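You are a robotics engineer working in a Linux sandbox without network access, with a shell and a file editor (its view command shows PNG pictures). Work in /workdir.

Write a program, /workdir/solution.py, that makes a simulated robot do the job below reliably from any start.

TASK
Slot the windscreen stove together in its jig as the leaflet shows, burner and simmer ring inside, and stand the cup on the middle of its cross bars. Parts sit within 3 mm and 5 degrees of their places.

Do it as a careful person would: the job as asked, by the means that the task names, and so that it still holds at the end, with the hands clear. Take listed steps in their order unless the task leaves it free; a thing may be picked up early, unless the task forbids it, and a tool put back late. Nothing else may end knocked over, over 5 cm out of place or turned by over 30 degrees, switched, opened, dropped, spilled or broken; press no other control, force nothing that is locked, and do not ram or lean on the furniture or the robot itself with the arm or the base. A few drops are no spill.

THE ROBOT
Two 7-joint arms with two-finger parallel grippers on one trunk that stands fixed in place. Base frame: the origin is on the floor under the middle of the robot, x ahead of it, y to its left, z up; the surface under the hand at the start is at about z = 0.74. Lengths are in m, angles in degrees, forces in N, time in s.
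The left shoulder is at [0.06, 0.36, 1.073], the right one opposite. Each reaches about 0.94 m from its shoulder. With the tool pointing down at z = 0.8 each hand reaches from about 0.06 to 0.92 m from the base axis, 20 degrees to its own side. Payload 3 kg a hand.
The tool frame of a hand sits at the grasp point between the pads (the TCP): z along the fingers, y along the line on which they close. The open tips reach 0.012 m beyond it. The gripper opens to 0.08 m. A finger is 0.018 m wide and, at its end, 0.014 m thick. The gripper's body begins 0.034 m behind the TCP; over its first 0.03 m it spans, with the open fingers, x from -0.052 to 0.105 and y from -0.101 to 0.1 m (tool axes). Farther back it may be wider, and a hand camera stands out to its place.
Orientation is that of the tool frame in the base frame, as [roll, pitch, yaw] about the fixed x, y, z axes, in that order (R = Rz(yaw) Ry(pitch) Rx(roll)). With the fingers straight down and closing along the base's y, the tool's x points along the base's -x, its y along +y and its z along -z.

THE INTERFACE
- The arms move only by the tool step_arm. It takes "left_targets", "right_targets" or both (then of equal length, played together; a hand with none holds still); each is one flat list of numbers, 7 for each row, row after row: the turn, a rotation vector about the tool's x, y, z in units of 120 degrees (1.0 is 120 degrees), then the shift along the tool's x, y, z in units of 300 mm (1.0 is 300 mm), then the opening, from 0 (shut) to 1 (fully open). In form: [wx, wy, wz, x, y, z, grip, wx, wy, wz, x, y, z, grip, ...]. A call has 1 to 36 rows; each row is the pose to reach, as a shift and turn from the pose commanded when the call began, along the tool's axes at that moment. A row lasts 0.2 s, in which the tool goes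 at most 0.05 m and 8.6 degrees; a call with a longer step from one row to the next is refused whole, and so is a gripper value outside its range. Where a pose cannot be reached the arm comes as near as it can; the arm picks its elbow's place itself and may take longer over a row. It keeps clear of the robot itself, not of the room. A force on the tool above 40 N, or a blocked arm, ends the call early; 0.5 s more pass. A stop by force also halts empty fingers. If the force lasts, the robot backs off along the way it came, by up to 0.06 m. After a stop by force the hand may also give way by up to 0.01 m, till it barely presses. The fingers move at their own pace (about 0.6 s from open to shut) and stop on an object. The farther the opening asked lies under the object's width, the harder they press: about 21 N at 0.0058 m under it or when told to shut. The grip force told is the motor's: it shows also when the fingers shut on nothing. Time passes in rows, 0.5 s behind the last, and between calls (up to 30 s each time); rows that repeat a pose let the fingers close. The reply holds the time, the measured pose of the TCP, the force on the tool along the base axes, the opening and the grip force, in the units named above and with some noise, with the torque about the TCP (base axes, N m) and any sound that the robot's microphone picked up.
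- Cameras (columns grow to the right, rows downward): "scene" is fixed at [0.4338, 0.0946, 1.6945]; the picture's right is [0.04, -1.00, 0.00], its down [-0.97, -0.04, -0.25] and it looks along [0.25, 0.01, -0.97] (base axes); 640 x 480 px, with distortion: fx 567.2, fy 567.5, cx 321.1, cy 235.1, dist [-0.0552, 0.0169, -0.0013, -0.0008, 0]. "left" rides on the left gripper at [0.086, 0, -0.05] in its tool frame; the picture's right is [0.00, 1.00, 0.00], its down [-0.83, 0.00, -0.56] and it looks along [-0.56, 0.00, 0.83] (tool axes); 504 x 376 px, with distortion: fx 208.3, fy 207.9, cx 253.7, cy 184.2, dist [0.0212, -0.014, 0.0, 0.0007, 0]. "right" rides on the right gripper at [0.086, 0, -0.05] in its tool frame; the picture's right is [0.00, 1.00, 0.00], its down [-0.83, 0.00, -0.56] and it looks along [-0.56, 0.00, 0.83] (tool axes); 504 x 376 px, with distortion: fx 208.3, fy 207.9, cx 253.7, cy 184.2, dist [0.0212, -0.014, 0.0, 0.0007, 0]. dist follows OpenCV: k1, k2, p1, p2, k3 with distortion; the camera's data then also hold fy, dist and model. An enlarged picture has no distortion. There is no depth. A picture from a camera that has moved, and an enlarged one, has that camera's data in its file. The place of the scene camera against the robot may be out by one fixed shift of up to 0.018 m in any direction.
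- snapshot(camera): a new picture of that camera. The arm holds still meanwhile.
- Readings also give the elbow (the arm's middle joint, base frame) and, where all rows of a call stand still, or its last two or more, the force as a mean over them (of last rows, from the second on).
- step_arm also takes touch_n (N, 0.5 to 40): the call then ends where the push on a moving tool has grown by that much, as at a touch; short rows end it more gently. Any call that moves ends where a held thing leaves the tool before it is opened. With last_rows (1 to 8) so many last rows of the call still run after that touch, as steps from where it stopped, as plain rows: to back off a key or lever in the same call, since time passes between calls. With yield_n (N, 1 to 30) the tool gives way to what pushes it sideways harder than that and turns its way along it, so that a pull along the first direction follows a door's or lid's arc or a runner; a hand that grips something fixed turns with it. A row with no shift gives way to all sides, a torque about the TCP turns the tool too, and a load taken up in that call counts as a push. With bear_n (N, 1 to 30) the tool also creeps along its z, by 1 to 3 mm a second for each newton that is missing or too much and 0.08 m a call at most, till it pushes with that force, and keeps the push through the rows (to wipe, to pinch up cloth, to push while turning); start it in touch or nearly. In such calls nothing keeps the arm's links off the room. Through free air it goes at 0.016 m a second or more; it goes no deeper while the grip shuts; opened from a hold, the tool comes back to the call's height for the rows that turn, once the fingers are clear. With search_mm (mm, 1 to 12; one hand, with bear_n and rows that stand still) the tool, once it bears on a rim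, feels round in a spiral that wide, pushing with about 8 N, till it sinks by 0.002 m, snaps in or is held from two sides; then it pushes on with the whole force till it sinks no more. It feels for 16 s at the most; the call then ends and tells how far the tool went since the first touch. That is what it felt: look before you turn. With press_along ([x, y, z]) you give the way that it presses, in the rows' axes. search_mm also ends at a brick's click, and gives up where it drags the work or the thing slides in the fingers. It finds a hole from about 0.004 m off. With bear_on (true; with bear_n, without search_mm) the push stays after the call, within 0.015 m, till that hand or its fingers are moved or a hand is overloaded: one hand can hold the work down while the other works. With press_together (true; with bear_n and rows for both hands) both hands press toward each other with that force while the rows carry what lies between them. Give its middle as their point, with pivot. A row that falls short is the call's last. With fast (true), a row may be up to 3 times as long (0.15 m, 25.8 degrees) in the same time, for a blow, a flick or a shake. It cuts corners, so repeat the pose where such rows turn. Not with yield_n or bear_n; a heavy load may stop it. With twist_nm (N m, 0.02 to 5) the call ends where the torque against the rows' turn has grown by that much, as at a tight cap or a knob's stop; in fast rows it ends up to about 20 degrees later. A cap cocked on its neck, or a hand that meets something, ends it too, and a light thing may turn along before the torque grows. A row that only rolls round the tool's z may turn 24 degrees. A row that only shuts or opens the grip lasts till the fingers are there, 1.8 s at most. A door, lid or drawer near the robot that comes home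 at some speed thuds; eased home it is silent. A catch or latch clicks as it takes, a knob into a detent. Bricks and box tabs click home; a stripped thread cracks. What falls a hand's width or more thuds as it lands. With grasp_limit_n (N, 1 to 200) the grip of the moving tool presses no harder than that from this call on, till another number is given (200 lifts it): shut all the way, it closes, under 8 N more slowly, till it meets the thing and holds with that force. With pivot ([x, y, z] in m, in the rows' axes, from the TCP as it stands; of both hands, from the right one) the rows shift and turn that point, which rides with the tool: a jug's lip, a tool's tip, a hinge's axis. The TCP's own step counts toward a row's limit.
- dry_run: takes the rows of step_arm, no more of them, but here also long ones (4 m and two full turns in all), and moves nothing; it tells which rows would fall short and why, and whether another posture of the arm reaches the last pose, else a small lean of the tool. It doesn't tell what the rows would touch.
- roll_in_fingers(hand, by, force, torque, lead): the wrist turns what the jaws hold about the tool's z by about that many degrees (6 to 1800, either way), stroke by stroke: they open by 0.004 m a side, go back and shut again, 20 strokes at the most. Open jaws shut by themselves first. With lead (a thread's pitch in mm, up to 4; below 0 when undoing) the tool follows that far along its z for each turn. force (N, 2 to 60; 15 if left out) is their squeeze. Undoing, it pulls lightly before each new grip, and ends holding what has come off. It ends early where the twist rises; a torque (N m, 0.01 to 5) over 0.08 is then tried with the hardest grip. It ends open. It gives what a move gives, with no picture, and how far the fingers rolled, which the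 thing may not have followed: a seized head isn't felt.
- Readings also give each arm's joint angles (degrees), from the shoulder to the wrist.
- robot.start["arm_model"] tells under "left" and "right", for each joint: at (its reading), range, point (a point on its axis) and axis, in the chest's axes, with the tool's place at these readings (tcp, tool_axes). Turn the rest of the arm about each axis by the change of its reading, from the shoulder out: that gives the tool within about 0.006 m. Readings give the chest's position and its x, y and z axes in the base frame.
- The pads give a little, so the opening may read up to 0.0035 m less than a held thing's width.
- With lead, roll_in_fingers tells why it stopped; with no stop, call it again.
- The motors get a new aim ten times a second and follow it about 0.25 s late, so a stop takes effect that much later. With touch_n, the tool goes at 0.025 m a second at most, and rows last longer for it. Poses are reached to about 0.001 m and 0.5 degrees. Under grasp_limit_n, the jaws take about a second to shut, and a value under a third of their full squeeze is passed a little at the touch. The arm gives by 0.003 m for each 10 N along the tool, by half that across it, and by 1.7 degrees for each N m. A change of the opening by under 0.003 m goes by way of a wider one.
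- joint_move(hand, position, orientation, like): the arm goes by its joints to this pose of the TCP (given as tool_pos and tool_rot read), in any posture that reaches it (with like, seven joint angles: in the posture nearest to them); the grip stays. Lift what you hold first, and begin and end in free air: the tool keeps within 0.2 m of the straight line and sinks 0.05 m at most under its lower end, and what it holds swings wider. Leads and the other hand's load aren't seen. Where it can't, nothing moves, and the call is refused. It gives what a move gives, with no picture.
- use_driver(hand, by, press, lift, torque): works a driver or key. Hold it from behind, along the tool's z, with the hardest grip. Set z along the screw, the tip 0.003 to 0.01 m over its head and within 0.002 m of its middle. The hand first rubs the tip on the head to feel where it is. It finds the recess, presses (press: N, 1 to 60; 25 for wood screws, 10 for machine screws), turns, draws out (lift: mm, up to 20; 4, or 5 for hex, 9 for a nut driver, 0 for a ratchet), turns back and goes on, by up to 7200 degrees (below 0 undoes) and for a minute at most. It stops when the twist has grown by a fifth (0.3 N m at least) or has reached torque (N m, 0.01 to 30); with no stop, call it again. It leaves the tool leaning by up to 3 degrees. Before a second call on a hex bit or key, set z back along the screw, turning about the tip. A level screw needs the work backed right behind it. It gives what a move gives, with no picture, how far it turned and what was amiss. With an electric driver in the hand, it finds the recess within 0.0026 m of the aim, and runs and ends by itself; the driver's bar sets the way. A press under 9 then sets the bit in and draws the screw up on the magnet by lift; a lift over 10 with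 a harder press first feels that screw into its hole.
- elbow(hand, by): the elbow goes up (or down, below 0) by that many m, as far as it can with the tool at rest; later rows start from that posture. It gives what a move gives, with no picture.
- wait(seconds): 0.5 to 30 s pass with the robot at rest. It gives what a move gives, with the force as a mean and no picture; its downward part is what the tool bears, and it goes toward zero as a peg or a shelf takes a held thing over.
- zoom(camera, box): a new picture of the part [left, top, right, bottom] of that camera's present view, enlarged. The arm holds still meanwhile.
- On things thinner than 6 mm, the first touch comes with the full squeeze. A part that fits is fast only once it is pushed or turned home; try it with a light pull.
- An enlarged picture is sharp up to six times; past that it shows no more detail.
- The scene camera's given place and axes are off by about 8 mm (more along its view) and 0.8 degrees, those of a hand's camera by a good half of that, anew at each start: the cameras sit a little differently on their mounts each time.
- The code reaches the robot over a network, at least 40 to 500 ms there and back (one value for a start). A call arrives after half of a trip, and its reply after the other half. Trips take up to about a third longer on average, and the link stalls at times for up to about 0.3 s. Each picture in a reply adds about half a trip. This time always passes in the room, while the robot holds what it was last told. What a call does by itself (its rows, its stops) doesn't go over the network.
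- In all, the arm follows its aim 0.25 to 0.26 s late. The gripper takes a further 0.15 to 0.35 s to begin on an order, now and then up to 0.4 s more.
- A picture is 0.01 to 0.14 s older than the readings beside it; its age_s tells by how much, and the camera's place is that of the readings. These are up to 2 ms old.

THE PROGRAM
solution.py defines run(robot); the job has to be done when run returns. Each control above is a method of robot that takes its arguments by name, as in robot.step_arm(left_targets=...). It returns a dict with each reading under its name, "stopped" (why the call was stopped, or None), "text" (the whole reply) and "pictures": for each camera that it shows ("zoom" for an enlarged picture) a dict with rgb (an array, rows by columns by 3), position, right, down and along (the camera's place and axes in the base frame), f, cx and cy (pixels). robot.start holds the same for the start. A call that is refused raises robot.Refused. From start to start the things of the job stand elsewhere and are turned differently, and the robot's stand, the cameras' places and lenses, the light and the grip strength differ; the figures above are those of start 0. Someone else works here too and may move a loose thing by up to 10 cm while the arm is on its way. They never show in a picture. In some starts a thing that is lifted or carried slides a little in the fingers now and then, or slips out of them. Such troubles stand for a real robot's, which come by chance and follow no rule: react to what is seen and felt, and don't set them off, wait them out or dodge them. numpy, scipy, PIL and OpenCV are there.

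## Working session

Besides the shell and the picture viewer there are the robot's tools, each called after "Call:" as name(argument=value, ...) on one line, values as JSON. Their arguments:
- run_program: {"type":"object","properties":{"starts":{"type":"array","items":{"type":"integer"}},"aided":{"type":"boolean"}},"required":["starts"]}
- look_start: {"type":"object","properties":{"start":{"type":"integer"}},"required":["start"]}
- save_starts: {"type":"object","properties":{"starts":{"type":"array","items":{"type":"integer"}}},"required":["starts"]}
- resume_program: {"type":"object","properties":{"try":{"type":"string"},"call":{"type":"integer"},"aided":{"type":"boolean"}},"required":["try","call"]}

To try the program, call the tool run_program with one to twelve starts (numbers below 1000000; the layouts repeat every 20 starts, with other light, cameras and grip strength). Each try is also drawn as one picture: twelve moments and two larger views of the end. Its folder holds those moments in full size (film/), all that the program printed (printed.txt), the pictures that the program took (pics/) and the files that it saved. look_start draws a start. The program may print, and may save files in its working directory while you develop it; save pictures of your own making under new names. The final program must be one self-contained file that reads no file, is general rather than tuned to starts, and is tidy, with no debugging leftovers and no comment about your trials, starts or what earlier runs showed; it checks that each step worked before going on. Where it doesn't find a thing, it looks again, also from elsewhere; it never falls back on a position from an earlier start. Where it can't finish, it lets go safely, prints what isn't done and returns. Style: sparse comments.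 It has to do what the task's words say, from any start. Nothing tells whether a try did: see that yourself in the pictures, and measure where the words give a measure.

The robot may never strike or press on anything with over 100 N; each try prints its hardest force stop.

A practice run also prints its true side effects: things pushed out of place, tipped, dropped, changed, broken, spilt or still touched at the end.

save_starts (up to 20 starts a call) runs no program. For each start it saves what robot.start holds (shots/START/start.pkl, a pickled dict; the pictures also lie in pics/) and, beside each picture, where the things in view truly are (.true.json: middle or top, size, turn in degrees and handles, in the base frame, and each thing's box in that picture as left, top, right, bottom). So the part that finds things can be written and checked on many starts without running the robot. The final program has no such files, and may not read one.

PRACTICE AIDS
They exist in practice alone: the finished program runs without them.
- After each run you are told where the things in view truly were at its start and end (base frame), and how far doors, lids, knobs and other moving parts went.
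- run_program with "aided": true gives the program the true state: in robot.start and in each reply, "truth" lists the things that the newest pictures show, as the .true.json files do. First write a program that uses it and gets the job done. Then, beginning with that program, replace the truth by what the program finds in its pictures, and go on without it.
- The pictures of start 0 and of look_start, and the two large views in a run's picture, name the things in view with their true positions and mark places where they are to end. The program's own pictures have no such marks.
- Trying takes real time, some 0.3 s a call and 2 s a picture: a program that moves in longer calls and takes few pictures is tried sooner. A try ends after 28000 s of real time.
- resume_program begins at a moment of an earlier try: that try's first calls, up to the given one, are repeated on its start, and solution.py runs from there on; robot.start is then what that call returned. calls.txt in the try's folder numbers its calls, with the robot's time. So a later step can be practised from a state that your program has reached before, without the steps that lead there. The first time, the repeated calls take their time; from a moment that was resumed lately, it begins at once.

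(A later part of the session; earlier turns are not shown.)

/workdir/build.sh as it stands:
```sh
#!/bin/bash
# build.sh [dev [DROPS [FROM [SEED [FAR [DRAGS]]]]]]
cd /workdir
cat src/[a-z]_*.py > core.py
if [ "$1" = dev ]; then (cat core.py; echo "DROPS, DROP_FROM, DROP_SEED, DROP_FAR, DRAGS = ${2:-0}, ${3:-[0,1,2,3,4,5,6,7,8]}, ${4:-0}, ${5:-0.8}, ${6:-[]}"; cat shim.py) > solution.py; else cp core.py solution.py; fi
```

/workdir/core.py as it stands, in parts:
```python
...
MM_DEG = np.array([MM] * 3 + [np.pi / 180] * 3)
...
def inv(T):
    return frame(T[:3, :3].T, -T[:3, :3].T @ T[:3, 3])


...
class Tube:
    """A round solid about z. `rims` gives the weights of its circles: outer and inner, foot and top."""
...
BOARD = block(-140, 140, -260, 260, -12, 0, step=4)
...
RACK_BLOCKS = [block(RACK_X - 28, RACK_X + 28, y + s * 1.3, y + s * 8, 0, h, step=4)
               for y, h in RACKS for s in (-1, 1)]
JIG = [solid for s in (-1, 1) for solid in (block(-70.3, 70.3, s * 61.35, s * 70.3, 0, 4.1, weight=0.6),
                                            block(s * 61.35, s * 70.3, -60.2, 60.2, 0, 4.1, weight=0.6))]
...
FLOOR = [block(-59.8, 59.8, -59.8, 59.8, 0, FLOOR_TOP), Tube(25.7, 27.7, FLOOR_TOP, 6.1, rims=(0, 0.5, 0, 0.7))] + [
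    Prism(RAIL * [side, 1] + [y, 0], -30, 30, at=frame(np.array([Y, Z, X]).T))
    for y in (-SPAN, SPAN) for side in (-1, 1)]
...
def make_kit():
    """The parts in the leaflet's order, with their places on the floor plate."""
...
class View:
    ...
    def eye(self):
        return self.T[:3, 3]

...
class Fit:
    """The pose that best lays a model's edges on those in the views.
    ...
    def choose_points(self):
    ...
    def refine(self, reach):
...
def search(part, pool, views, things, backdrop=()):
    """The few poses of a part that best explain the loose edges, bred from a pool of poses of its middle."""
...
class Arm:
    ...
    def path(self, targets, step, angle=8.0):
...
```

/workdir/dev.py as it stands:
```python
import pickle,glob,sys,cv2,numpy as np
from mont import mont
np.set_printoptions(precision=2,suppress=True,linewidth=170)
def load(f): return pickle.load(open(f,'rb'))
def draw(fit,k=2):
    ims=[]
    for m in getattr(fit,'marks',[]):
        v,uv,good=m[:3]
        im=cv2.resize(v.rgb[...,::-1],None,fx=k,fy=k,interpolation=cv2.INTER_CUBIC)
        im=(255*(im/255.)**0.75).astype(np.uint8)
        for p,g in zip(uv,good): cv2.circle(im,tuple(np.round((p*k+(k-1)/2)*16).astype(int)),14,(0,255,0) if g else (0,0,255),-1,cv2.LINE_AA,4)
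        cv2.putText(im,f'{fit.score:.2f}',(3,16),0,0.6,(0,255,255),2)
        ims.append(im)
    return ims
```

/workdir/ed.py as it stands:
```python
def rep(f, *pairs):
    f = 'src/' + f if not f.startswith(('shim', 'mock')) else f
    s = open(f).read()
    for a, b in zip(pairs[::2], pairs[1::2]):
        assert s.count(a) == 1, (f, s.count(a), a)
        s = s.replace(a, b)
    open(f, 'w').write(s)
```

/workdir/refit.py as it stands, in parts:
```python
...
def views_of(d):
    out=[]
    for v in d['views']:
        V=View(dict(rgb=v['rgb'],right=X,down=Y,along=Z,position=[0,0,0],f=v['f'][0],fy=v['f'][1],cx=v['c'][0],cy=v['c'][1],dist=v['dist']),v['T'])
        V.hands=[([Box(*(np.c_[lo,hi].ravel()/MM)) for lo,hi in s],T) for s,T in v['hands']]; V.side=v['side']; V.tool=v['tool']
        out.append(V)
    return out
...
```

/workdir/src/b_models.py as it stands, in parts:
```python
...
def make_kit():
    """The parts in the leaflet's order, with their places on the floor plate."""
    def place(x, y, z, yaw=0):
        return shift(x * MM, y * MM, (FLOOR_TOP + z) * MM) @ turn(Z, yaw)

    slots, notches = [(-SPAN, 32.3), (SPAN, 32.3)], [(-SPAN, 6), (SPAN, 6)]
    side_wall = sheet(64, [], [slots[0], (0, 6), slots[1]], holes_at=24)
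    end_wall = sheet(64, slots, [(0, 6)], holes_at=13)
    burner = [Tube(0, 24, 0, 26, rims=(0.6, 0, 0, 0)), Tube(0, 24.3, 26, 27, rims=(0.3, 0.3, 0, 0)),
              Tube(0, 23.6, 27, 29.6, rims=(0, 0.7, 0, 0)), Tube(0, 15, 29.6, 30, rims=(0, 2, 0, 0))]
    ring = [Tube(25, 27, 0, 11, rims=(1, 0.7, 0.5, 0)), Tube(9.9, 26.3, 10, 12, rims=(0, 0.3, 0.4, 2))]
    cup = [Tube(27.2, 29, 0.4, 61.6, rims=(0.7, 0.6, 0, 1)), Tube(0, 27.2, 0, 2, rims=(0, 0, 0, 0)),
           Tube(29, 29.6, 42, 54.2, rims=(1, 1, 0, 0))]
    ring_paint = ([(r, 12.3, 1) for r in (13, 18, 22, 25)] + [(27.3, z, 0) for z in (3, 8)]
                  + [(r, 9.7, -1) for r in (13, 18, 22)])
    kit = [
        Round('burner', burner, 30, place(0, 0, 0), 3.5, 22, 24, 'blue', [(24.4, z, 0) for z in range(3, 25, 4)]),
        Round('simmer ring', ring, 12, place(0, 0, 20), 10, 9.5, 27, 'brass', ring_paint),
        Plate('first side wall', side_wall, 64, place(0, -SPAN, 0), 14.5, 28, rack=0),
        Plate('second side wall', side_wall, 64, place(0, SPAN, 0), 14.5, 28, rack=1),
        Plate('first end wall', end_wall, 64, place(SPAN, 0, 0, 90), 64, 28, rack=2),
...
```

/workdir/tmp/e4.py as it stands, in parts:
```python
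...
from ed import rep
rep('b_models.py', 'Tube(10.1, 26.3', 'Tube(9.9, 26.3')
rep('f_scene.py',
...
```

```bash
cd /workdir && nproc && cat > t24.py <<'EOF'
import sys, glob, pickle, re
from core import *
from refit import views_of
from multiprocessing import Pool
kit = make_kit()
def cup(a): return [Tube(a[0], a[1], a[2], a[3], rims=(0.7, 0.6, 0, 1)), Tube(0, a[0], 0, 2, rims=(0, 0, 0, 0)), Tube(a[1], a[4], a[5], a[6], rims=(1, 1, 0, 0))]
def burner(a): return [Tube(0, a[0], 0, 26, rims=(0.6, 0, 0, 0)), Tube(0, a[1], a[2], 27, rims=(0.3, 0.3, 0, 0)), Tube(0, a[3], 27, a[4], rims=(0, 0.7, 0, 0)), Tube(0, a[5], 29.6, a[6], rims=(0, 2, 0, 0))]
K = int(sys.argv[1]); make = cup if K == 8 else burner
A = np.array(eval(sys.argv[2]), float)
V = [A] + [A + s * float(sys.argv[3]) * e for e in np.eye(len(A)) for s in (-1, 1)]
def one(f):
    try: d = pickle.load(open(f, 'rb'))
    except Exception: return
    if d.get('part') != K or 'board' not in d: return
    run = f.split('/')[1]; k = int(f[-7:-4])
    m = re.search(rf'fit{k} (\w+) ([\d.]+)', open(f'runs/{run}/log.txt').read())
    if not m or float(m[2]) < .6 or m[1] == 'confirm' or hash((k, run[-2:])) % 2: return
    others = [([BOARD] + RACK_BLOCKS + JIG, d['board']), (FLOOR, d['board'])] + [(p.solids, Q) for i, (p, Q) in enumerate(zip(kit, d['poses'])) if Q is not None and i != d['part']]
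    vs = views_of(d); out = []
    for a in V:
        fit = Fit.__new__(Fit); fit.views, fit.solids, fit.others, fit.about = vs, make(a), others, d['T'] if d['about'] is None else d['about']
        fit.rest = inv(fit.about) @ d['T']; fit.sigma = np.array(d['sigma']) * MM_DEG; fit.x = np.zeros(6); fit.choose_points()
        for r in (3, 2, 1.5, 1.5): fit.refine(r)
        out.append(fit.score)
    return m[1], out
if __name__ == '__main__':
    fs = sorted(glob.glob('runs/0[2-3]*/f*.pkl'))
    with Pool(4) as p: r = [x for x in p.map(one, fs, 20) if x]
    np.set_printoptions(precision=3, suppress=True, linewidth=200)
    for who in sorted({x[0] for x in r}):
        s = np.array([x[1] for x in r if x[0] == who]); print(who, len(s), s[:, 0].mean().round(3), s[:, 0].min().round(3)); print((s[:, 1:] - s[:, :1]).mean(0).reshape(-1, 2).T)
EOF
export OMP_NUM_THREADS=1; timeout 280 python3 t24.py 8 "[27.2,29,.4,61.6,29.6,42,54.2]" 0.3; timeout 280 python3 t24.py 0 "[24,24.3,26,23.6,29.6,15,30]" 0.25
```

```text
2
inspect 19 0.749 0.691
[[ 0.024 -0.05  -0.002  0.027 -0.047  0.002 -0.014]
 [-0.005 -0.032  0.007 -0.024 -0.03  -0.003  0.025]]
measure 37 0.748 0.656
[[-0.008 -0.023 -0.007 -0.005 -0.04  -0.005 -0.004]
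 [-0.014 -0.095  0.001 -0.043 -0.007 -0.018  0.024]]
study 115 0.83 0.678
[[ 0.019 -0.04  -0.002  0.016 -0.02  -0.001 -0.017]
 [-0.054 -0.015  0.001 -0.026 -0.03  -0.002  0.014]]
inspect 28 0.867 0.804
[[-0.009 -0.01  -0.001 -0.016  0.029 -0.008 -0.035]
 [ 0.008  0.003 -0.003 -0.011 -0.024 -0.169  0.032]]
measure 29 0.813 0.615
[[ 0.012  0.002 -0.005 -0.008  0.006  0.012 -0.01 ]
 [ 0.015 -0.02   0.001 -0.004 -0.024 -0.103 -0.023]]
study 30 0.797 0.573
[[ 0.001 -0.001 -0.007 -0.009  0.032  0.018 -0.031]
 [ 0.001  0.    -0.001 -0.013 -0.037 -0.096  0.021]]
```

```bash
cd /workdir && export OMP_NUM_THREADS=1; timeout 280 python3 t24.py 8 "[27.1,29,.4,61.5,29.6,42,54.5]" 0.15; timeout 280 python3 t24.py 0 "[24,24.3,26,23.6,29.4,14.9,30]" 0.15
```

```text
inspect 25 0.797 0.682
[[ 0.008 -0.017 -0.003  0.009 -0.019  0.    -0.016]
 [-0.017 -0.008  0.005 -0.016 -0.003 -0.006  0.005]]
measure 17 0.781 0.705
[[ 0.002 -0.002 -0.002  0.009 -0.011  0.003 -0.016]
 [-0.005 -0.021  0.002 -0.009 -0.002 -0.008  0.024]]
study 129 0.871 0.66
[[ 0.006 -0.014 -0.     0.001 -0.01   0.001 -0.004]
 [-0.019  0.001 -0.001 -0.004 -0.    -0.002  0.001]]
inspect 37 0.907 0.868
[[-0.007 -0.006  0.    -0.006  0.012 -0.019 -0.014]
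 [ 0.004  0.002 -0.001 -0.011 -0.017 -0.039  0.008]]
measure 27 0.83 0.709
[[ 0.007  0.003 -0.002 -0.01   0.013  0.003  0.004]
 [-0.005 -0.012  0.003 -0.002 -0.011 -0.04  -0.015]]
study 40 0.834 0.557
[[ 0.002  0.004  0.    -0.001  0.012 -0.004 -0.013]
 [ 0.001  0.003  0.002 -0.01  -0.018 -0.025  0.004]]
```

```bash
cd /workdir && cat > tmp/e5.py <<'EOF'
import sys; sys.path.insert(0, '.')
from ed import rep
rep('b_models.py',
'Tube(0, 23.6, 27, 29.6, rims=(0, 0.7, 0, 0)), Tube(0, 15, 29.6, 30,', 'Tube(0, 23.6, 27, 29.4, rims=(0, 0.7, 0, 0)), Tube(0, 14.9, 29.4, 30,',
'Tube(27.2, 29, 0.4, 61.6, rims=(0.7, 0.6, 0, 1)), Tube(0, 27.2, 0, 2,', 'Tube(27.1, 29, 0.4, 61.5, rims=(0.7, 0.6, 0, 1)), Tube(0, 27.1, 0, 2,',
'Tube(29, 29.6, 42, 54.2,', 'Tube(29, 29.6, 42, 54.5,')
EOF
python3 tmp/e5.py && ./build.sh dev 1 "[0,1,2,3,4,5,6,7,8]" 11 1.0 && cp -r src src_v4b
```

```text
(no output)
```

Call:
run_program(starts=[20,21,22,23,24,25,26,27,28,29,37,57], aided=true)

```text
start 20: the program ran to its end; ended at 1341 s after 721 calls; force stops 0; side effects: none; picture: runs/033_start20/film.png
truly, at the start (base frame, m): blue jet burner middle [0.785, 0.365, 0.762], turned 92.0 degrees; brass simmer ring middle [0.408, 0.247, 0.746], turned 87.0 degrees; silver side wall middle [0.755, 0.211, 0.784], turned 0.0 degrees; silver side wall middle [0.755, 0.261, 0.784], turned 0.0 degrees; black end wall middle [0.755, 0.309, 0.784], turned 0.0 degrees; black end wall middle [0.755, -0.031, 0.784], turned 0.0 degrees; brass cross bar middle [0.755, -0.08, 0.764], turned 0.0 degrees; red cross bar middle [0.755, -0.13, 0.764], turned 0.0 degrees; orange banded cup middle [0.524, 0.012, 0.777], turned -103.0 degrees; red lead middle [0.634, 0.51, 0.743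]; stove floor plate middle [0.695, 0.09, 0.76], turned -90.0 degrees; slot stove project board middle [0.695, 0.09, 0.752], turned -90.0 degrees; red plug middle [0.752, 0.48, 0.746], turned -90.0 degrees; red plug middle [0.752, 0.54, 0.746], turned -90.0 degrees; grey lead middle [0.634, 0.65, 0.742]; grey plug middle [0.751, 0.62, 0.745], turned -90.0 degrees
truly, at the end (base frame, m): blue jet burner middle [0.694, 0.091, 0.77], turned -35.0 degrees; brass simmer ring middle [0.693, 0.091, 0.781], turned 114.0 degrees; silver side wall middle [0.695, 0.044, 0.787], turned 0.0 degrees; silver side wall middle [0.696, 0.136, 0.787], turned 0.0 degrees; black end wall middle [0.742, 0.09, 0.787], turned -90.0 degrees; black end wall middle [0.65, 0.09, 0.787], turned 90.0 degrees; brass cross bar middle [0.695, 0.091, 0.819], turned 90.0 degrees; red cross bar middle [0.695, 0.09, 0.819], turned 0.0 degrees; orange banded cup middle [0.695, 0.09, 0.862], turned -33.0 degrees; red lead middle [0.634, 0.51, 0.743]

start 21: the program ran to its end; ended at 558 s after 347 calls; force stops 0; side effects: none; picture: runs/033_start21/film.png
truly, at the start (base frame, m): blue jet burner middle [0.582, 0.108, 0.761], turned 180.0 degrees; brass simmer ring middle [0.768, 0.362, 0.754], turned -55.0 degrees; silver side wall middle [0.805, 0.211, 0.784], turned 0.0 degrees; silver side wall middle [0.805, 0.261, 0.784], turned 0.0 degrees; black end wall middle [0.805, 0.309, 0.784], turned 0.0 degrees; black end wall middle [0.805, -0.031, 0.784], turned 0.0 degrees; brass cross bar middle [0.805, -0.08, 0.764], turned 0.0 degrees; red cross bar middle [0.805, -0.13, 0.764], turned 0.0 degrees; orange banded cup middle [0.77, -0.194, 0.777], turned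 -31.0 degrees; stove floor plate middle [0.745, 0.09, 0.76], turned -90.0 degrees; slot stove project board middle [0.745, 0.09, 0.752], turned -90.0 degrees; red lead middle [0.684, 0.51, 0.743]
truly, at the end (base frame, m): blue jet burner middle [0.745, 0.09, 0.77], turned 131.0 degrees; brass simmer ring middle [0.745, 0.091, 0.781], turned -29.0 degrees; silver side wall middle [0.745, 0.045, 0.787], turned 0.0 degrees; silver side wall middle [0.745, 0.136, 0.787], turned 0.0 degrees; black end wall middle [0.791, 0.091, 0.787], turned -90.0 degrees; black end wall middle [0.699, 0.091, 0.787], turned 90.0 degrees; brass cross bar middle [0.745, 0.091, 0.819], turned 90.0 degrees; red cross bar middle [0.745, 0.091, 0.819], turned 0.0 degrees; orange banded cup middle [0.745, 0.09, 0.862], turned 8.0 degrees

start 22: the program ran to its end; ended at 621 s after 375 calls; force stops 0; side effects: none; picture: runs/033_start22/film.png
truly, at the start (base frame, m): blue jet burner middle [0.851, -0.027, 0.762], turned -84.0 degrees; brass simmer ring middle [0.546, 0.065, 0.755], turned -1.0 degrees; silver side wall middle [0.755, 0.161, 0.784], turned 0.0 degrees; silver side wall middle [0.755, 0.211, 0.784], turned 0.0 degrees; black end wall middle [0.755, 0.259, 0.784], turned 0.0 degrees; black end wall middle [0.755, -0.081, 0.784], turned 0.0 degrees; brass cross bar middle [0.755, -0.13, 0.764], turned 0.0 degrees; red cross bar middle [0.755, -0.18, 0.764], turned 0.0 degrees; orange banded cup middle [0.744, -0.242, 0.778], turned 24.0 degrees; red lead middle [0.634, 0.46, 0.743]; stove floor plate middle [0.695, 0.04, 0.76], turned -90.0 degrees; red plug middle [0.752, 0.43, 0.746], turned -90.0 degrees; slot stove project board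 middle [0.695, 0.04, 0.752], turned -90.0 degrees; red plug middle [0.752, 0.49, 0.746], turned -90.0 degrees; yellow match box middle [0.945, -0.375, 0.748], turned -75.0 degrees; grey lead middle [0.634, 0.6, 0.742]
truly, at the end (base frame, m): blue jet burner middle [0.695, 0.041, 0.77], turned -125.0 degrees; brass simmer ring middle [0.695, 0.041, 0.781], turned -75.0 degrees; silver side wall middle [0.695, -0.006, 0.787], turned 0.0 degrees; silver side wall middle [0.695, 0.087, 0.787], turned 0.0 degrees; black end wall middle [0.741, 0.04, 0.787], turned -90.0 degrees; black end wall middle [0.649, 0.04, 0.787], turned 90.0 degrees; brass cross bar middle [0.695, 0.04, 0.819], turned 90.0 degrees; red cross bar middle [0.695, 0.04, 0.819], turned 0.0 degrees; orange banded cup middle [0.695, 0.04, 0.862], turned -4.0 degrees; red lead middle [0.634, 0.46, 0.743]; grey lead middle [0.634, 0.6, 0.742]

start 23: the program ran to its end; ended at 1626 s after 740 calls; force stops 0; side effects: none; picture: runs/033_start23/film.png
truly, at the start (base frame, m): blue jet burner middle [0.519, -0.129, 0.755], turned 169.0 degrees; brass simmer ring middle [0.65, 0.274, 0.746], turned -19.0 degrees; silver side wall middle [0.755, 0.061, 0.784], turned 0.0 degrees; silver side wall middle [0.755, 0.111, 0.784], turned 0.0 degrees; black end wall middle [0.755, 0.159, 0.784], turned 0.0 degrees; black end wall middle [0.755, -0.181, 0.784], turned 0.0 degrees; brass cross bar middle [0.755, -0.23, 0.764], turned 0.0 degrees; red cross bar middle [0.755, -0.28, 0.764], turned 0.0 degrees; orange banded cup middle [0.54, -0.007, 0.779], turned -39.0 degrees; stove floor plate middle [0.695, -0.06, 0.76], turned -90.0 degrees; slot stove project board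 middle [0.695, -0.06, 0.752], turned -90.0 degrees; red lead middle [0.634, 0.36, 0.743]; red plug middle [0.752, 0.33, 0.746], turned -90.0 degrees; red plug middle [0.752, 0.39, 0.746], turned -90.0 degrees; grey lead middle [0.634, 0.5, 0.742]; grey plug middle [0.751, 0.47, 0.745], turned -90.0 degrees
truly, at the end (base frame, m): blue jet burner middle [0.694, -0.058, 0.77], turned -157.0 degrees; brass simmer ring middle [0.694, -0.058, 0.781], turned -14.0 degrees; silver side wall middle [0.694, -0.105, 0.787], turned 0.0 degrees; silver side wall middle [0.695, -0.013, 0.787], turned 0.0 degrees; black end wall middle [0.649, -0.059, 0.787], turned -90.0 degrees; black end wall middle [0.741, -0.059, 0.787], turned 90.0 degrees; brass cross bar middle [0.694, -0.059, 0.819], turned 90.0 degrees; red cross bar middle [0.694, -0.059, 0.819], turned 0.0 degrees; orange banded cup middle [0.695, -0.06, 0.862], turned -53.0 degrees; grey lead middle [0.634, 0.5, 0.742]; red lead middle [0.634, 0.36, 0.743]

start 24: the program ran to its end; ended at 532 s after 329 calls; force stops 0; side effects: none; picture: runs/033_start24/film.png
truly, at the start (base frame, m): blue jet burner middle [0.829, -0.151, 0.767], turned 100.0 degrees; brass simmer ring middle [0.668, 0.235, 0.746], turned 106.0 degrees; silver side wall middle [0.755, 0.011, 0.784], turned 0.0 degrees; silver side wall middle [0.755, 0.061, 0.784], turned 0.0 degrees; black end wall middle [0.755, 0.109, 0.784], turned 0.0 degrees; black end wall middle [0.755, -0.231, 0.784], turned 0.0 degrees; brass cross bar middle [0.755, -0.28, 0.764], turned 0.0 degrees; red cross bar middle [0.755, -0.33, 0.764], turned 0.0 degrees; orange banded cup middle [0.739, -0.429, 0.771], turned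 128.0 degrees; red lead middle [0.634, 0.31, 0.743]; stove floor plate middle [0.695, -0.11, 0.76], turned -90.0 degrees; slot stove project board middle [0.695, -0.11, 0.752], turned -90.0 degrees; red plug middle [0.752, 0.28, 0.746], turned -90.0 degrees; red plug middle [0.752, 0.34, 0.746], turned -90.0 degrees; grey lead middle [0.634, 0.45, 0.742]
truly, at the end (base frame, m): blue jet burner middle [0.695, -0.109, 0.77], turned 139.0 degrees; brass simmer ring middle [0.694, -0.108, 0.781], turned 135.0 degrees; silver side wall middle [0.694, -0.156, 0.787], turned 0.0 degrees; silver side wall middle [0.694, -0.064, 0.787], turned 0.0 degrees; black end wall middle [0.649, -0.109, 0.787], turned -90.0 degrees; black end wall middle [0.741, -0.109, 0.787], turned 90.0 degrees; brass cross bar middle [0.694, -0.109, 0.819], turned 90.0 degrees; red cross bar middle [0.694, -0.109, 0.819], turned 0.0 degrees; orange banded cup middle [0.695, -0.11, 0.862], turned 156.0 degrees; grey lead middle [0.634, 0.45, 0.742]; red lead middle [0.634, 0.31, 0.743]

start 25: the program ran to its end; ended at 609 s after 358 calls; force stops 0; side effects: none; picture: runs/033_start25/film.png
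truly, at the start (base frame, m): blue jet burner middle [0.632, 0.12, 0.767], turned 86.0 degrees; brass simmer ring middle [0.601, 0.215, 0.757], turned 116.0 degrees; silver side wall middle [0.805, 0.161, 0.784], turned 0.0 degrees; silver side wall middle [0.805, 0.211, 0.784], turned 0.0 degrees; black end wall middle [0.805, 0.259, 0.784], turned 0.0 degrees; black end wall middle [0.805, -0.081, 0.784], turned 0.0 degrees; brass cross bar middle [0.805, -0.13, 0.764], turned 0.0 degrees; red cross bar middle [0.805, -0.18, 0.764], turned 0.0 degrees; orange banded cup middle [0.782, -0.273, 0.771], turned -83.0 degrees; stove floor plate middle [0.745, 0.04, 0.76], turned -90.0 degrees; slot stove project board middle [0.745, 0.04, 0.752], turned -90.0 degrees; red lead middle [0.684, 0.46, 0.743]; red plug middle [0.802, 0.43, 0.746], turned -90.0 degrees; red plug middle [0.802, 0.49, 0.746], turned -90.0 degrees
truly, at the end (base frame, m): blue jet burner middle [0.745, 0.04, 0.77], turned 92.0 degrees; brass simmer ring middle [0.745, 0.04, 0.781], turned 54.0 degrees; silver side wall middle [0.745, -0.006, 0.787], turned 0.0 degrees; silver side wall middle [0.745, 0.086, 0.787], turned 0.0 degrees; black end wall middle [0.791, 0.041, 0.787], turned -90.0 degrees; black end wall middle [0.699, 0.04, 0.787], turned 90.0 degrees; brass cross bar middle [0.744, 0.04, 0.819], turned 90.0 degrees; red cross bar middle [0.745, 0.041, 0.819], turned 0.0 degrees; orange banded cup middle [0.745, 0.04, 0.862], turned -100.0 degrees

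start 26: the program ran to its end; ended at 428 s after 295 calls; force stops 0; side effects: none; picture: runs/033_start26/film.png
truly, at the start (base frame, m): blue jet burner middle [0.472, -0.147, 0.755], turned -173.0 degrees; brass simmer ring middle [0.765, -0.045, 0.758], turned 129.0 degrees; silver side wall middle [0.705, 0.061, 0.784], turned 0.0 degrees; silver side wall middle [0.705, 0.111, 0.784], turned 0.0 degrees; black end wall middle [0.705, 0.159, 0.784], turned 0.0 degrees; black end wall middle [0.705, -0.181, 0.784], turned 0.0 degrees; brass cross bar middle [0.705, -0.23, 0.764], turned 0.0 degrees; red cross bar middle [0.705, -0.28, 0.764], turned 0.0 degrees; orange banded cup middle [0.491, -0.038, 0.78], turned -134.0 degrees; stove floor plate middle [0.645, -0.06, 0.76], turned -90.0 degrees; red lead middle [0.584, 0.36, 0.743]; slot stove project board middle [0.645, -0.06, 0.752], turned -90.0 degrees; red plug middle [0.702, 0.33, 0.746], turned -90.0 degrees; red plug middle [0.702, 0.39, 0.746], turned -90.0 degrees; grey plug middle [0.701, 0.47, 0.745], turned -90.0 degrees; grey lead middle [0.584, 0.5, 0.742]
truly, at the end (base frame, m): blue jet burner middle [0.645, -0.06, 0.77], turned -133.0 degrees; brass simmer ring middle [0.644, -0.06, 0.781], turned 151.0 degrees; silver side wall middle [0.645, -0.106, 0.787], turned 0.0 degrees; silver side wall middle [0.645, -0.014, 0.787], turned 0.0 degrees; black end wall middle [0.599, -0.06, 0.787], turned -90.0 degrees; black end wall middle [0.691, -0.06, 0.787], turned 90.0 degrees; brass cross bar middle [0.645, -0.06, 0.819], turned 90.0 degrees; red cross bar middle [0.645, -0.06, 0.819], turned 0.0 degrees; orange banded cup middle [0.645, -0.06, 0.862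], turned -152.0 degrees; grey lead middle [0.584, 0.5, 0.742]; red lead middle [0.584, 0.36, 0.743]

start 27: the program ran to its end; ended at 600 s after 365 calls; force stops 0; side effects: none; picture: runs/033_start27/film.png
truly, at the start (base frame, m): blue jet burner middle [0.728, 0.352, 0.755], turned 66.0 degrees; brass simmer ring middle [0.451, -0.013, 0.746], turned -54.0 degrees; silver side wall middle [0.705, 0.161, 0.784], turned 0.0 degrees; silver side wall middle [0.705, 0.211, 0.784], turned 0.0 degrees; black end wall middle [0.705, 0.259, 0.784], turned 0.0 degrees; black end wall middle [0.705, -0.081, 0.784], turned 0.0 degrees; brass cross bar middle [0.705, -0.13, 0.764], turned 0.0 degrees; red cross bar middle [0.705, -0.18, 0.764], turned 0.0 degrees; orange banded cup middle [0.472, 0.143, 0.776], turned 58.0 degrees; red lead middle [0.584, 0.46, 0.743]; red plug middle [0.702, 0.43, 0.746], turned -90.0 degrees; red plug middle [0.702, 0.49, 0.746], turned -90.0 degrees; stove floor plate middle [0.645, 0.04, 0.76], turned -90.0 degrees; slot stove project board middle [0.645, 0.04, 0.752], turned -90.0 degrees; grey plug middle [0.701, 0.57, 0.745], turned -90.0 degrees; grey lead middle [0.584, 0.6, 0.742]
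truly, at the end (base frame, m): blue jet burner middle [0.646, 0.039, 0.77], turned 80.0 degrees; brass simmer ring middle [0.646, 0.038, 0.781], turned -10.0 degrees; silver side wall middle [0.645, -0.007, 0.787], turned 0.0 degrees; silver side wall middle [0.645, 0.085, 0.787], turned 0.0 degrees; black end wall middle [0.691, 0.04, 0.787], turned -90.0 degrees; black end wall middle [0.599, 0.039, 0.787], turned 90.0 degrees; brass cross bar middle [0.645, 0.039, 0.819], turned 90.0 degrees; red cross bar middle [0.645, 0.039, 0.819], turned 0.0 degrees; orange banded cup middle [0.644, 0.04, 0.862], turned 56.0 degrees; red lead middle [0.584, 0.46, 0.743]; grey lead middle [0.584, 0.6, 0.742]

start 28: the program ran to its end; ended at 1484 s after 735 calls; force stops 0; side effects: none; picture: runs/033_start28/film.png
truly, at the start (base frame, m): blue jet burner middle [0.768, -0.041, 0.767], turned 122.0 degrees; brass simmer ring middle [0.52, -0.119, 0.758], turned 103.0 degrees; silver side wall middle [0.705, 0.061, 0.784], turned 0.0 degrees; silver side wall middle [0.705, 0.111, 0.784], turned 0.0 degrees; black end wall middle [0.705, 0.159, 0.784], turned 0.0 degrees; black end wall middle [0.705, -0.181, 0.784], turned 0.0 degrees; brass cross bar middle [0.705, -0.23, 0.764], turned 0.0 degrees; red cross bar middle [0.705, -0.28, 0.764], turned 0.0 degrees; orange banded cup middle [0.598, 0.127, 0.783], turned 95.0 degrees; red lead middle [0.584, 0.36, 0.743]; red plug middle [0.702, 0.33, 0.746], turned -90.0 degrees; red plug middle [0.702, 0.39, 0.746], turned -90.0 degrees; stove floor plate middle [0.645, -0.06, 0.76], turned -90.0 degrees; slot stove project board middle [0.645, -0.06, 0.752], turned -90.0 degrees; grey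 lead middle [0.584, 0.5, 0.742]; grey plug middle [0.701, 0.47, 0.745], turned -90.0 degrees
truly, at the end (base frame, m): blue jet burner middle [0.645, -0.059, 0.77], turned 144.0 degrees; brass simmer ring middle [0.646, -0.059, 0.781], turned 116.0 degrees; silver side wall middle [0.644, -0.104, 0.787], turned 0.0 degrees; silver side wall middle [0.644, -0.013, 0.787], turned 0.0 degrees; black end wall middle [0.599, -0.059, 0.787], turned -90.0 degrees; black end wall middle [0.673, -0.14, 0.76], turned 4.0 degrees; brass cross bar middle [0.705, -0.229, 0.764], turned 0.0 degrees; red cross bar middle [0.705, -0.279, 0.764], turned 0.0 degrees; orange banded cup middle [0.598, 0.127, 0.783], turned 95.0 degrees; grey lead middle [0.584, 0.5, 0.742]; red lead middle [0.584, 0.36, 0.743]
Traceback (most recent call last):
  File "solution.py", line 1858, in run
    try: _run(robot)
         ~~~~^^^^^^^
  File "solution.py", line 1714, in run
    job.work()
    ~~~~~~~~^^
  File "solution.py", line 1700, in work
    self.recover(failed, tries[failed])
    ~~~~~~~~~~~~^^^^^^^^^^^^^^^^^^^^^^^
  File "solution.py", line 1852, in _recover2
    if time.time() - _S['t0'] > 1500: raise RuntimeError('time cap')
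                                      ^^^^^^^^^^^^^^^^^^^^^^^^^^^^^^
RuntimeError: time cap

start 29: the program ran to its end; ended at 776 s after 357 calls; force stops 0; side effects: none; picture: runs/033_start29/film.png
truly, at the start (base frame, m): blue jet burner middle [0.775, 0.012, 0.767], turned -89.0 degrees; brass simmer ring middle [0.576, 0.413, 0.748], turned 129.0 degrees; silver side wall middle [0.705, 0.161, 0.784], turned 0.0 degrees; silver side wall middle [0.705, 0.211, 0.784], turned 0.0 degrees; black end wall middle [0.705, 0.259, 0.784], turned 0.0 degrees; black end wall middle [0.705, -0.081, 0.784], turned 0.0 degrees; brass cross bar middle [0.705, -0.13, 0.764], turned 0.0 degrees; red cross bar middle [0.705, -0.18, 0.764], turned 0.0 degrees; orange banded cup middle [0.475, -0.008, 0.771], turned 49.0 degrees; red lead middle [0.584, 0.46, 0.743]; red plug middle [0.702, 0.43, 0.746], turned -90.0 degrees; red plug middle [0.702, 0.49, 0.746], turned -90.0 degrees; stove floor plate middle [0.645, 0.04, 0.76], turned -90.0 degrees; slot stove project board middle [0.645, 0.04, 0.752], turned -90.0 degrees; grey plug middle [0.701, 0.57, 0.745], turned -90.0 degrees; grey lead middle [0.584, 0.6, 0.742]
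truly, at the end (base frame, m): blue jet burner middle [0.645, 0.041, 0.77], turned -108.0 degrees; brass simmer ring middle [0.645, 0.042, 0.781], turned 148.0 degrees; silver side wall middle [0.645, -0.005, 0.787], turned 0.0 degrees; silver side wall middle [0.645, 0.087, 0.787], turned 0.0 degrees; black end wall middle [0.691, 0.041, 0.787], turned 90.0 degrees; black end wall middle [0.599, 0.041, 0.787], turned 90.0 degrees; brass cross bar middle [0.645, 0.041, 0.819], turned 90.0 degrees; red cross bar middle [0.645, 0.041, 0.819], turned 0.0 degrees; orange banded cup middle [0.645, 0.04, 0.862], turned 51.0 degrees; red lead middle [0.584, 0.46, 0.743]; grey lead middle [0.584, 0.6, 0.742]

start 37: the program ran to its end; ended at 567 s after 334 calls; force stops 0; side effects: none; picture: runs/033_start37/film.png
truly, at the start (base frame, m): blue jet burner middle [0.589, 0.095, 0.762], turned 146.0 degrees; brass simmer ring middle [0.598, 0.008, 0.756], turned 56.0 degrees; silver side wall middle [0.805, 0.161, 0.784], turned 0.0 degrees; silver side wall middle [0.805, 0.211, 0.784], turned 0.0 degrees; black end wall middle [0.805, 0.259, 0.784], turned 0.0 degrees; black end wall middle [0.805, -0.081, 0.784], turned 0.0 degrees; brass cross bar middle [0.805, -0.13, 0.764], turned 0.0 degrees; red cross bar middle [0.805, -0.18, 0.764], turned 0.0 degrees; orange banded cup middle [0.859, -0.245, 0.777], turned 167.0 degrees; stove floor plate middle [0.745, 0.04, 0.76], turned -90.0 degrees; slot stove project board middle [0.745, 0.04, 0.752], turned -90.0 degrees; red lead middle [0.684, 0.46, 0.743]; red plug middle [0.802, 0.43, 0.746], turned -90.0 degrees; red plug middle [0.802, 0.49, 0.746], turned -90.0 degrees
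truly, at the end (base frame, m): blue jet burner middle [0.745, 0.04, 0.77], turned 104.0 degrees; brass simmer ring middle [0.745, 0.039, 0.781], turned -2.0 degrees; silver side wall middle [0.745, -0.006, 0.787], turned 0.0 degrees; silver side wall middle [0.745, 0.086, 0.787], turned 0.0 degrees; black end wall middle [0.791, 0.04, 0.787], turned -90.0 degrees; black end wall middle [0.699, 0.04, 0.787], turned 90.0 degrees; brass cross bar middle [0.745, 0.04, 0.819], turned 90.0 degrees; red cross bar middle [0.745, 0.04, 0.819], turned 0.0 degrees; orange banded cup middle [0.745, 0.041, 0.862], turned -160.0 degrees

start 57: the program ran to its end; ended at 1418 s after 692 calls; force stops 0; side effects: none; picture: runs/033_start57/film.png
truly, at the start (base frame, m): blue jet burner middle [0.589, 0.095, 0.762], turned 146.0 degrees; brass simmer ring middle [0.598, 0.007, 0.756], turned 56.0 degrees; silver side wall middle [0.805, 0.161, 0.784], turned 0.0 degrees; silver side wall middle [0.805, 0.211, 0.784], turned 0.0 degrees; black end wall middle [0.805, 0.259, 0.784], turned 0.0 degrees; black end wall middle [0.805, -0.081, 0.784], turned 0.0 degrees; brass cross bar middle [0.805, -0.13, 0.764], turned 0.0 degrees; red cross bar middle [0.805, -0.18, 0.764], turned 0.0 degrees; orange banded cup middle [0.859, -0.246, 0.777], turned 167.0 degrees; stove floor plate middle [0.745, 0.04, 0.76], turned -90.0 degrees; red lead middle [0.684, 0.46, 0.743]; slot stove project board middle [0.745, 0.04, 0.752], turned -90.0 degrees; red plug middle [0.802, 0.43, 0.746], turned -90.0 degrees
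truly, at the end (base frame, m): blue jet burner middle [0.745, 0.04, 0.77], turned 106.0 degrees; brass simmer ring middle [0.745, 0.04, 0.781], turned 4.0 degrees; silver side wall middle [0.745, -0.006, 0.787], turned 0.0 degrees; silver side wall middle [0.745, 0.086, 0.787], turned 0.0 degrees; black end wall middle [0.791, 0.04, 0.787], turned -90.0 degrees; black end wall middle [0.699, 0.04, 0.787], turned 90.0 degrees; brass cross bar middle [0.745, 0.04, 0.819], turned 90.0 degrees; red cross bar middle [0.745, 0.04, 0.819], turned 0.0 degrees; orange banded cup middle [0.745, 0.039, 0.862], turned -160.0 degrees
```

```bash
cd /workdir; cat > lf.sh <<'EOF'
#!/bin/bash
grep -v -E "fit[0-9]+ |home |search |\] *study|suits|settle|follow_board|BEAR|step_arm|lower|dry " runs/$1/log.txt | sed -e 's/ real [0-9]*//' -e 's/  */ /g' | awk '/FORCED/{f=1} f' | grep -v -E "TRUTH ($3)" | cut -c1-${4:-110} | head -$2
EOF
chmod +x lf.sh; ./lf.sh 033_start28 60 "silver|blue|brass|red|orange"; for s in 20 23 57; do echo == $s; ./lf.sh 033_start$s 200 "" | grep -E "FORCED|TROUBLE|drag|aside|END"; done
```

```text
[166] FORCED DROP second end wall at [54.5 -70.5 168.4 56.9 -170.7 0.2]
[167] TRUTH black end wall [-46.1 0.7 34.4] 0 -90.0
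[167] TRUTH black end wall [29.9 -80.3 8.4] 76 5.0
[168] TROUBLE forced drop [0.08, 0.0]
[168] recover second end wall t 268.4
[198] build_in second end wall t 319.6
[211] choose -> None
[211] drag second end wall t 341.9
[216] TRUTH black end wall [29.9 -80.3 7.4] 76 5.0
[216] TRUTH stove floor plate [-0.1 0.7 7.4] 0 -90.0
[217] TRUTH black end wall [27.9 -81.3 7.4] 77 3.0
[222] choose -> None
[222] drag second end wall t 370.8
[227] TRUTH black end wall [27.9 -80.3 7.4] 77 3.0
[228] TRUTH black end wall [28.9 -80.3 7.4] 77 3.0
[233] choose -> None
[233] drag second end wall t 400.4
[244] choose -> None
[244] drag second end wall t 429.1
[244] TROUBLE there is no way to take the second end wall [0.08, 0.0799]
[244] recover second end wall t 429.1
[263] build_in second end wall t 464.3
[275] choose -> None
[275] drag second end wall t 482.3
[281] TRUTH black end wall [28.9 -80.3 7.4] 78 3.0
[286] choose -> None
[286] drag second end wall t 510.9
[293] TRUTH stove floor plate [-0.1 0.7 8.4] 0 -90.0
[297] choose -> None
[297] drag second end wall t 541.1
[297] TROUBLE there is no way to take the second end wall [0.08, 0.0798]
[297] recover second end wall t 541.1
[316] build_in second end wall t 576.0
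[328] choose -> None
[328] drag second end wall t 594.5
[328] TROUBLE there is no way to take the second end wall [0.08, 0.0798]
[328] recover second end wall t 594.5
[351] build_in second end wall t 635.4
[363] choose -> None
[363] drag second end wall t 653.7
[374] choose -> None
[374] drag second end wall t 690.5
[385] choose -> None
[385] drag second end wall t 724.4
[385] TROUBLE there is no way to take the second end wall [0.08, 0.0799]
[385] recover second end wall t 724.4
[404] build_in second end wall t 758.5
[416] choose -> None
[416] drag second end wall t 777.7
[427] choose -> None
[427] drag second end wall t 807.0
[427] TROUBLE there is no way to take the second end wall [0.08, 0.0799]
[427] recover second end wall t 807.0
[445] build_in second end wall t 838.7
[459] choose -> None
[459] drag second end wall t 865.2
[470] choose -> None
[470] drag second end wall t 893.3
[470] TROUBLE there is no way to take the second end wall [0.08, 0.0793]
[470] recover second end wall t 893.3
== 20
[210] FORCED DROP brass cross bar at [16.0 -41.8 129.8 99.6 -149.7 0.2]
[212] TROUBLE forced drop [0.08, 0.0]
[370] TROUBLE the brass cross bar was not found [0.08, 0.0799]
[526] TROUBLE the brass cross bar was not found [0.08, 0.0799]
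[675] TROUBLE the cup is no longer where it was [0.075, 0.0799]
[721] END sim 1341.3 setbacks 5 []
== 23
[ 92] FORCED DROP first side wall at [31.4 90.8 169.7 0.1 172.1 0.6]
[ 94] TROUBLE forced drop [0.0003, 0.08]
[124] drag first side wall t 214.9
[136] drag first side wall t 257.4
[158] drag first side wall t 315.6
[171] drag first side wall t 353.5
[184] TROUBLE there is no way to take the first side wall [0.0797, 0.0798]
[203] drag first side wall t 426.5
[216] drag first side wall t 463.7
[229] drag first side wall t 502.6
[242] drag first side wall t 541.1
[255] TROUBLE there is no way to take the first side wall [0.0797, 0.0801]
[274] drag first side wall t 612.4
[287] drag first side wall t 649.2
[308] drag first side wall t 706.1
[321] drag first side wall t 743.4
[342] TROUBLE there is no way to take the first side wall [0.08, 0.08]
[361] drag first side wall t 828.5
[374] drag first side wall t 865.8
[387] drag first side wall t 904.1
[400] drag first side wall t 943.0
[413] TROUBLE there is no way to take the first side wall [0.08, 0.08]
[432] drag first side wall t 1013.1
[452] TROUBLE the fingers missed the first side wall [0.0001, 0.0794]
[478] TROUBLE the fingers missed the first side wall [0.0001, 0.0794]
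[497] drag first side wall t 1197.2
[740] END sim 1626.2 setbacks 7 []
== 57
[ 98] FORCED DROP first side wall at [42.2 122.2 142.9 0.2 172.2 0.3]
[100] TROUBLE forced drop [0.0, 0.0799]
[227] TROUBLE the first end wall does not sit in its place [0.0798, 0.0795]
[454] TROUBLE the second end wall does not go in [0.0798, 0.0018]
[692] END sim 1418.2 setbacks 3 []
```

```bash
cd /workdir && grep -v -E "fit[0-9]+ study|home |search |suits|follow_board|BEAR|dry |\] *study [a-z]" runs/033_start57/log.txt | sed -e 's/ real [0-9]*//' -e 's/  */ /g' | awk '/FORCED/{f=1} f' | cut -c1-135 | grep -v "study -> False" | head -120
```

```text
[ 98] FORCED DROP first side wall at [42.2 122.2 142.9 0.2 172.2 0.3]
[ 99] TRUTH silver side wall [59.0 87.0 12.8] 92 0.0
[100] TRUTH silver side wall [59.0 89.0 9.8] 98 1.0
[100] TROUBLE forced drop [0.0, 0.0799]
[100] recover first side wall t 211.6
[112] study -> [59.3 88.5 9.7 98.8 1.4 0.9]
[116] study -> [59.1 88.0 9.9 98.9 1.4 0.9]
[120] study -> [114.6 -285.9 25.4 6.9 18.3 -139.8]
[125] study -> [0.4 0.3 28.4 0.0 0.3 -72.0]
[125] build_in first side wall t 266.3
[129] study -> [59.5 88.3 9.9 98.7 1.3 0.9]
[130] choose -> left h1 lean 13 span 64 n1 tip [30.0 2.8 -32.0] z [0.2 -1.0 0.0] cost 9.2 room 16
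[133] fit66 confirm 0.92 m133 0.91/428 d [-0.4 -0.5 0.2 0.1 0.1 0.0] mid [59.2 88.2 9.3 98.8 1.3 1.0]
[135] step_arm left 18 {'touch_n': 3} F [1.4, 0.5, -0.1] w 0.0798 t 298.9 ['stopped in row 18 (left hand): touch']
[135] TRUTH silver side wall [60.0 172.1 31.8] 3 0.0
[135] TRUTH black end wall [59.9 218.1 31.8] 3 0.0
[135] TRUTH black end wall [60.2 -121.9 31.9] 3 0.0
[136] TRUTH silver side wall [60.0 89.0 9.8] 98 1.0
[136] TRUTH silver side wall [60.0 171.1 31.8] 3 0.0
[136] TRUTH black end wall [59.9 219.1 31.8] 3 0.0
[136] TRUTH black end wall [60.2 -120.9 31.9] 3 0.0
[136] grip -> left width 62.8 of 64.0
[137] TRUTH silver side wall [60.0 89.1 24.8] 98 1.0
[137] hand_over t 303.2
[139] TRUTH silver side wall [-274.8 -38.2 215.9] 44 3.0
[141] TRUTH silver side wall [-273.8 -37.2 214.9] 44 3.0
[143] fit67 measure 0.77 m136 0.86/387 0.61/401 d [-0.0 0.2 1.2 0.9 0.0 0.2] mid [-274.7 -37.9 215.1 43.7 -0.2 3.3]
[145] TRUTH silver side wall [-273.8 -38.2 214.9] 44 3.0
[147] TRUTH silver side wall [-273.8 -37.2 215.9] 44 3.0
[147] grip -> right width 1.6 of 2.0
[153] TRUTH silver side wall [0.2 -45.0 80.8] 0 0.0
[155] TRUTH silver side wall [1.2 -45.0 80.8] 0 0.0
[157] fit68 measure 0.89 m91 0.84/219 0.94/174 d [0.2 0.1 0.6 0.2 -0.1 0.1] mid [0.2 -44.8 80.6 -0.1 -0.1 -0.0]
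[158] TRUTH silver side wall [0.2 -46.0 54.8] 0 0.0
[159] step_arm right 17 {'touch_n': 6} F [-0.7, -0.1, 4.0] w 0.0016 t 348.4 []
[159] TRUTH brass simmer ring [0.1 1.0 28.8] 0 4.0
[159] TRUTH silver side wall [2.2 -45.0 34.8] 0 0.0
[159] lower -> gap -0.19 off [1.0 0.5 -0.2 -0.1 0.0 -0.0]
[160] TRUTH silver side wall [1.2 -46.0 34.8] 0 0.0
[165] fit69 inspect 0.90 m221 0.82/430 0.98/372 d [0.2 -0.2 -0.1 0.0 -0.0 0.1] mid [0.7 -46.0 35.0 -0.1 -0.1 0.0]
[165] build_in second side wall t 355.6
[170] study -> [59.8 171.4 31.7 -3.3 0.1 -0.1]
[171] choose -> left h-0 lean 8 span 2 n2 tip [0.0 0.0 -28.0] z [0.1 0.0 -1.0] cost 1.9 room 16
[173] fit71 confirm 0.45 m-16 0.45/206 d [0.1 -1.0 0.2 -1.9 0.1 0.5] mid [60.0 169.6 31.9 -1.9 0.2 0.3]
[176] settle 2 [0.1 0.1 -0.6 0.0 -0.2 0.0]
[177] TRUTH silver side wall [60.0 170.1 31.8] 0 0.0
[177] grip -> left width 1.9 of 2.0
[178] TRUTH silver side wall [59.0 170.1 46.8] 0 0.0
[180] TRUTH silver side wall [0.1 47.0 85.8] 0 0.0
[182] TRUTH silver side wall [0.1 46.0 85.8] 0 0.0
[184] fit72 measure 0.87 m117 0.91/173 0.84/324 d [-0.1 -0.0 -0.7 -0.1 -0.4 0.0] mid [-0.3 46.1 85.9 -0.3 -0.2 0.0]
[185] TRUTH silver side wall [1.1 46.0 53.8] 0 0.0
[187] step_arm left 17 {'touch_n': 6} F [-0.5, -0.1, -0.1] w 0.0019 t 399.4 ['stopped in row 17 (left hand): touch']
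[187] TRUTH blue jet burner [0.1 -1.0 17.8] 0 106.0
[187] TRUTH silver side wall [0.1 45.0 34.8] 0 0.0
[187] lower -> gap 0.53 off [-0.5 -0.6 0.5 0.0 0.1 -0.1]
[188] TRUTH silver side wall [0.1 46.0 34.8] 0 0.0
[192] fit73 inspect 0.91 m246 0.97/434 0.85/443 d [0.0 -0.3 0.2 0.2 -0.1 0.0] mid [-0.4 45.1 35.7 0.2 0.0 -0.1]
[192] build_in first end wall t 404.7
[197] study -> [0.9 -46.5 35.2 0.1 -0.2 -0.1]
[201] study -> [0.2 45.6 35.1 0.0 0.1 -0.2]
[205] study -> [59.8 218.9 31.7 2.5 0.0 -0.1]
[206] choose -> left h-0 lean 8 span 2 n2 tip [0.0 0.0 -28.0] z [0.1 0.0 -1.0] cost 2.9 room 16
[208] fit77 confirm 0.90 m75 0.89/363 d [0.3 -0.3 -0.1 2.7 0.1 0.1] mid [60.2 218.6 31.6 2.7 0.1 -0.0]
[210] TRUTH black end wall [59.9 220.1 31.8] 0 0.0
[210] grip -> left width 1.9 of 2.0
[211] TRUTH black end wall [59.9 221.1 47.8] 0 0.0
[212] TRUTH black end wall [59.9 220.1 47.8] 0 0.0
[213] TRUTH black end wall [44.1 -1.9 129.8] 0 -90.0
[215] TRUTH black end wall [44.1 -0.9 129.8] 0 -90.0
[217] fit78 measure 0.82 m112 0.80/176 0.81/403 d [0.2 -0.1 0.2 -0.2 0.2 0.2] mid [43.9 -1.1 129.9 0.3 -0.1 -90.4]
[218] TRUTH black end wall [46.1 -0.9 103.8] 0 -90.0
[219] TRUTH black end wall [47.1 -0.9 103.8] 1 -90.0
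[220] step_arm left 31 {'touch_n': 6} F [-0.9, 0.3, 3.9] w 0.0019 t 465.5 []
[220] TRUTH silver side wall [1.1 46.0 34.8] 0 0.0
[220] TRUTH black end wall [47.1 0.0 34.8] 0 -90.0
[220] lower -> gap -0.30 off [-0.6 1.4 -0.3 0.1 0.2 0.1]
[222] TRUTH silver side wall [0.2 -46.0 34.8] 0 0.0
[222] TRUTH black end wall [46.1 0.0 34.8] 0 -90.0
[222] settle 2 [0.1 0.0 0.2 0.1 0.1 -0.1]
[227] fit79 inspect 0.84 m138 0.88/346 0.75/255 d [2.2 -1.1 0.7 -1.2 -0.4 -0.1] mid [44.9 -2.1 35.4 -1.3 0.9 -90.1]
[227] TROUBLE the first end wall does not sit in its place [0.0798, 0.0795]
[227] recover first end wall t 473.8
[237] build_in first end wall t 491.8
[241] study -> [0.1 -46.8 34.8 -0.1 -0.1 0.2]
[245] study -> [0.1 45.8 34.9 0.7 -0.3 0.4]
[249] study -> [45.6 -0.3 34.7 -0.3 0.6 -89.9]
[249] build_in second end wall t 516.3
[254] study -> [0.8 -46.1 34.5 -0.2 -0.1 0.4]
[259] study -> [0.1 46.0 35.4 0.0 -0.1 0.5]
[263] study -> [60.2 -121.5 31.9 2.7 0.0 -0.1]
[267] choose -> right h-0 lean 8 span 2 n2 tip [-16.0 0.0 -28.0] z [0.1 0.0 -1.0] cost 2.7 room 16
[269] fit103 confirm 0.89 m75 0.89/363 d [0.1 0.3 -0.3 2.7 -0.0 0.1] mid [60.3 -121.2 31.6 2.7 -0.0 -0.0]
[272] TRUTH black end wall [60.2 -119.9 31.9] 0 0.0
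[272] grip -> right width 1.7 of 2.0
[273] TRUTH black end wall [61.2 -119.9 47.9] 0 0.0
[274] TRUTH black end wall [61.2 -118.9 47.9] 0 0.0
[274] hand_over t 576.3
[276] TRUTH black end wall [-275.8 -51.2 218.9] 27 87.0
[278] TRUTH black end wall [-275.8 -51.2 217.9] 27 87.0
[280] fit104 measure 0.71 m56 0.61/341 0.86/177 d [0.3 0.1 0.1 0.4 0.2 0.0] mid [-275.8 -51.8 218.4 24.6 -16.0 86.7]
[282] fit105 measure 0.86 m108 0.87/342 0.71/177 d [0.2 0.1 0.3 0.4 0.4 -0.1] mid [-275.8 -51.6 218.2 24.4 -15.9 86.9]
[282] fit106 measure 0.39 m-89 0.25/382 0.50/348 d [-1.9 -0.2 -0.5 0.4 -3.1 0.2] mid [-280.9 -57.7 165.7 -19.6 28.7 88.7]
[282] fit107 measure 0.39 m-88 0.24/385 0.51/349 d [-2.0 -0.2 -0.7 0.3 -2.8 0.2] mid [-280.9 -56.7 165.4 -19.6 28.8 88.7]
[282] fit108 measure 0.41 m-80 0.50/390 0.29/354 d [-0.6 0.2 -0.4 0.9 -0.5 -0.4] mid [-281.0 -64.9 160.7 -22.5 30.2 88.4]
[282] fit109 measure 0.47 m-29 0.48/336 0.41/95 d [0.4 0.2 0.5 1.3 -0.4 -0.1] mid [-281.2 -56.1 153.5 -25.8 33.5 87.3]
[285] grip -> left width 1.7 of 2.0
[289] TRUTH black end wall [-274.8 -51.2 217.9] 27 87.0
[289] hand_over t 612.6
[291] TRUTH black end wall [-275.8 -57.2 212.9] 27 87.0
[293] TRUTH black end wall [-275.8 -58.2 212.9] 27 87.0
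[295] fit110 measure 0.87 m85 0.79/180 0.91/206 d [0.3 -0.2 -0.4 0.0 0.6 0.4] mid [-276.2 -57.7 213.3 25.1 -16.5 86.4]
[298] grip -> right width 1.8 of 2.0
[303] hand_over t 637.7
[305] TRUTH black end wall [-273.8 -58.2 212.9] 34 94.0
[309] fit111 measure 0.85 m72 0.88/219 0.79/177 d [-0.2 0.1 -0.2 0.0 0.3 0.2] mid [-274.3 -57.8 212.5 21.4 -31.4 88.7]
[313] settle 2 [0.1 0.0 0.3 -0.1 -0.0 -0.2]
[314] TRUTH black end wall [-273.8 -58.2 211.9] 34 94.0
[314] grip -> left width 1.7 of 2.0
[315] TRUTH black end wall [-274.8 -58.2 211.9] 34 94.0
```

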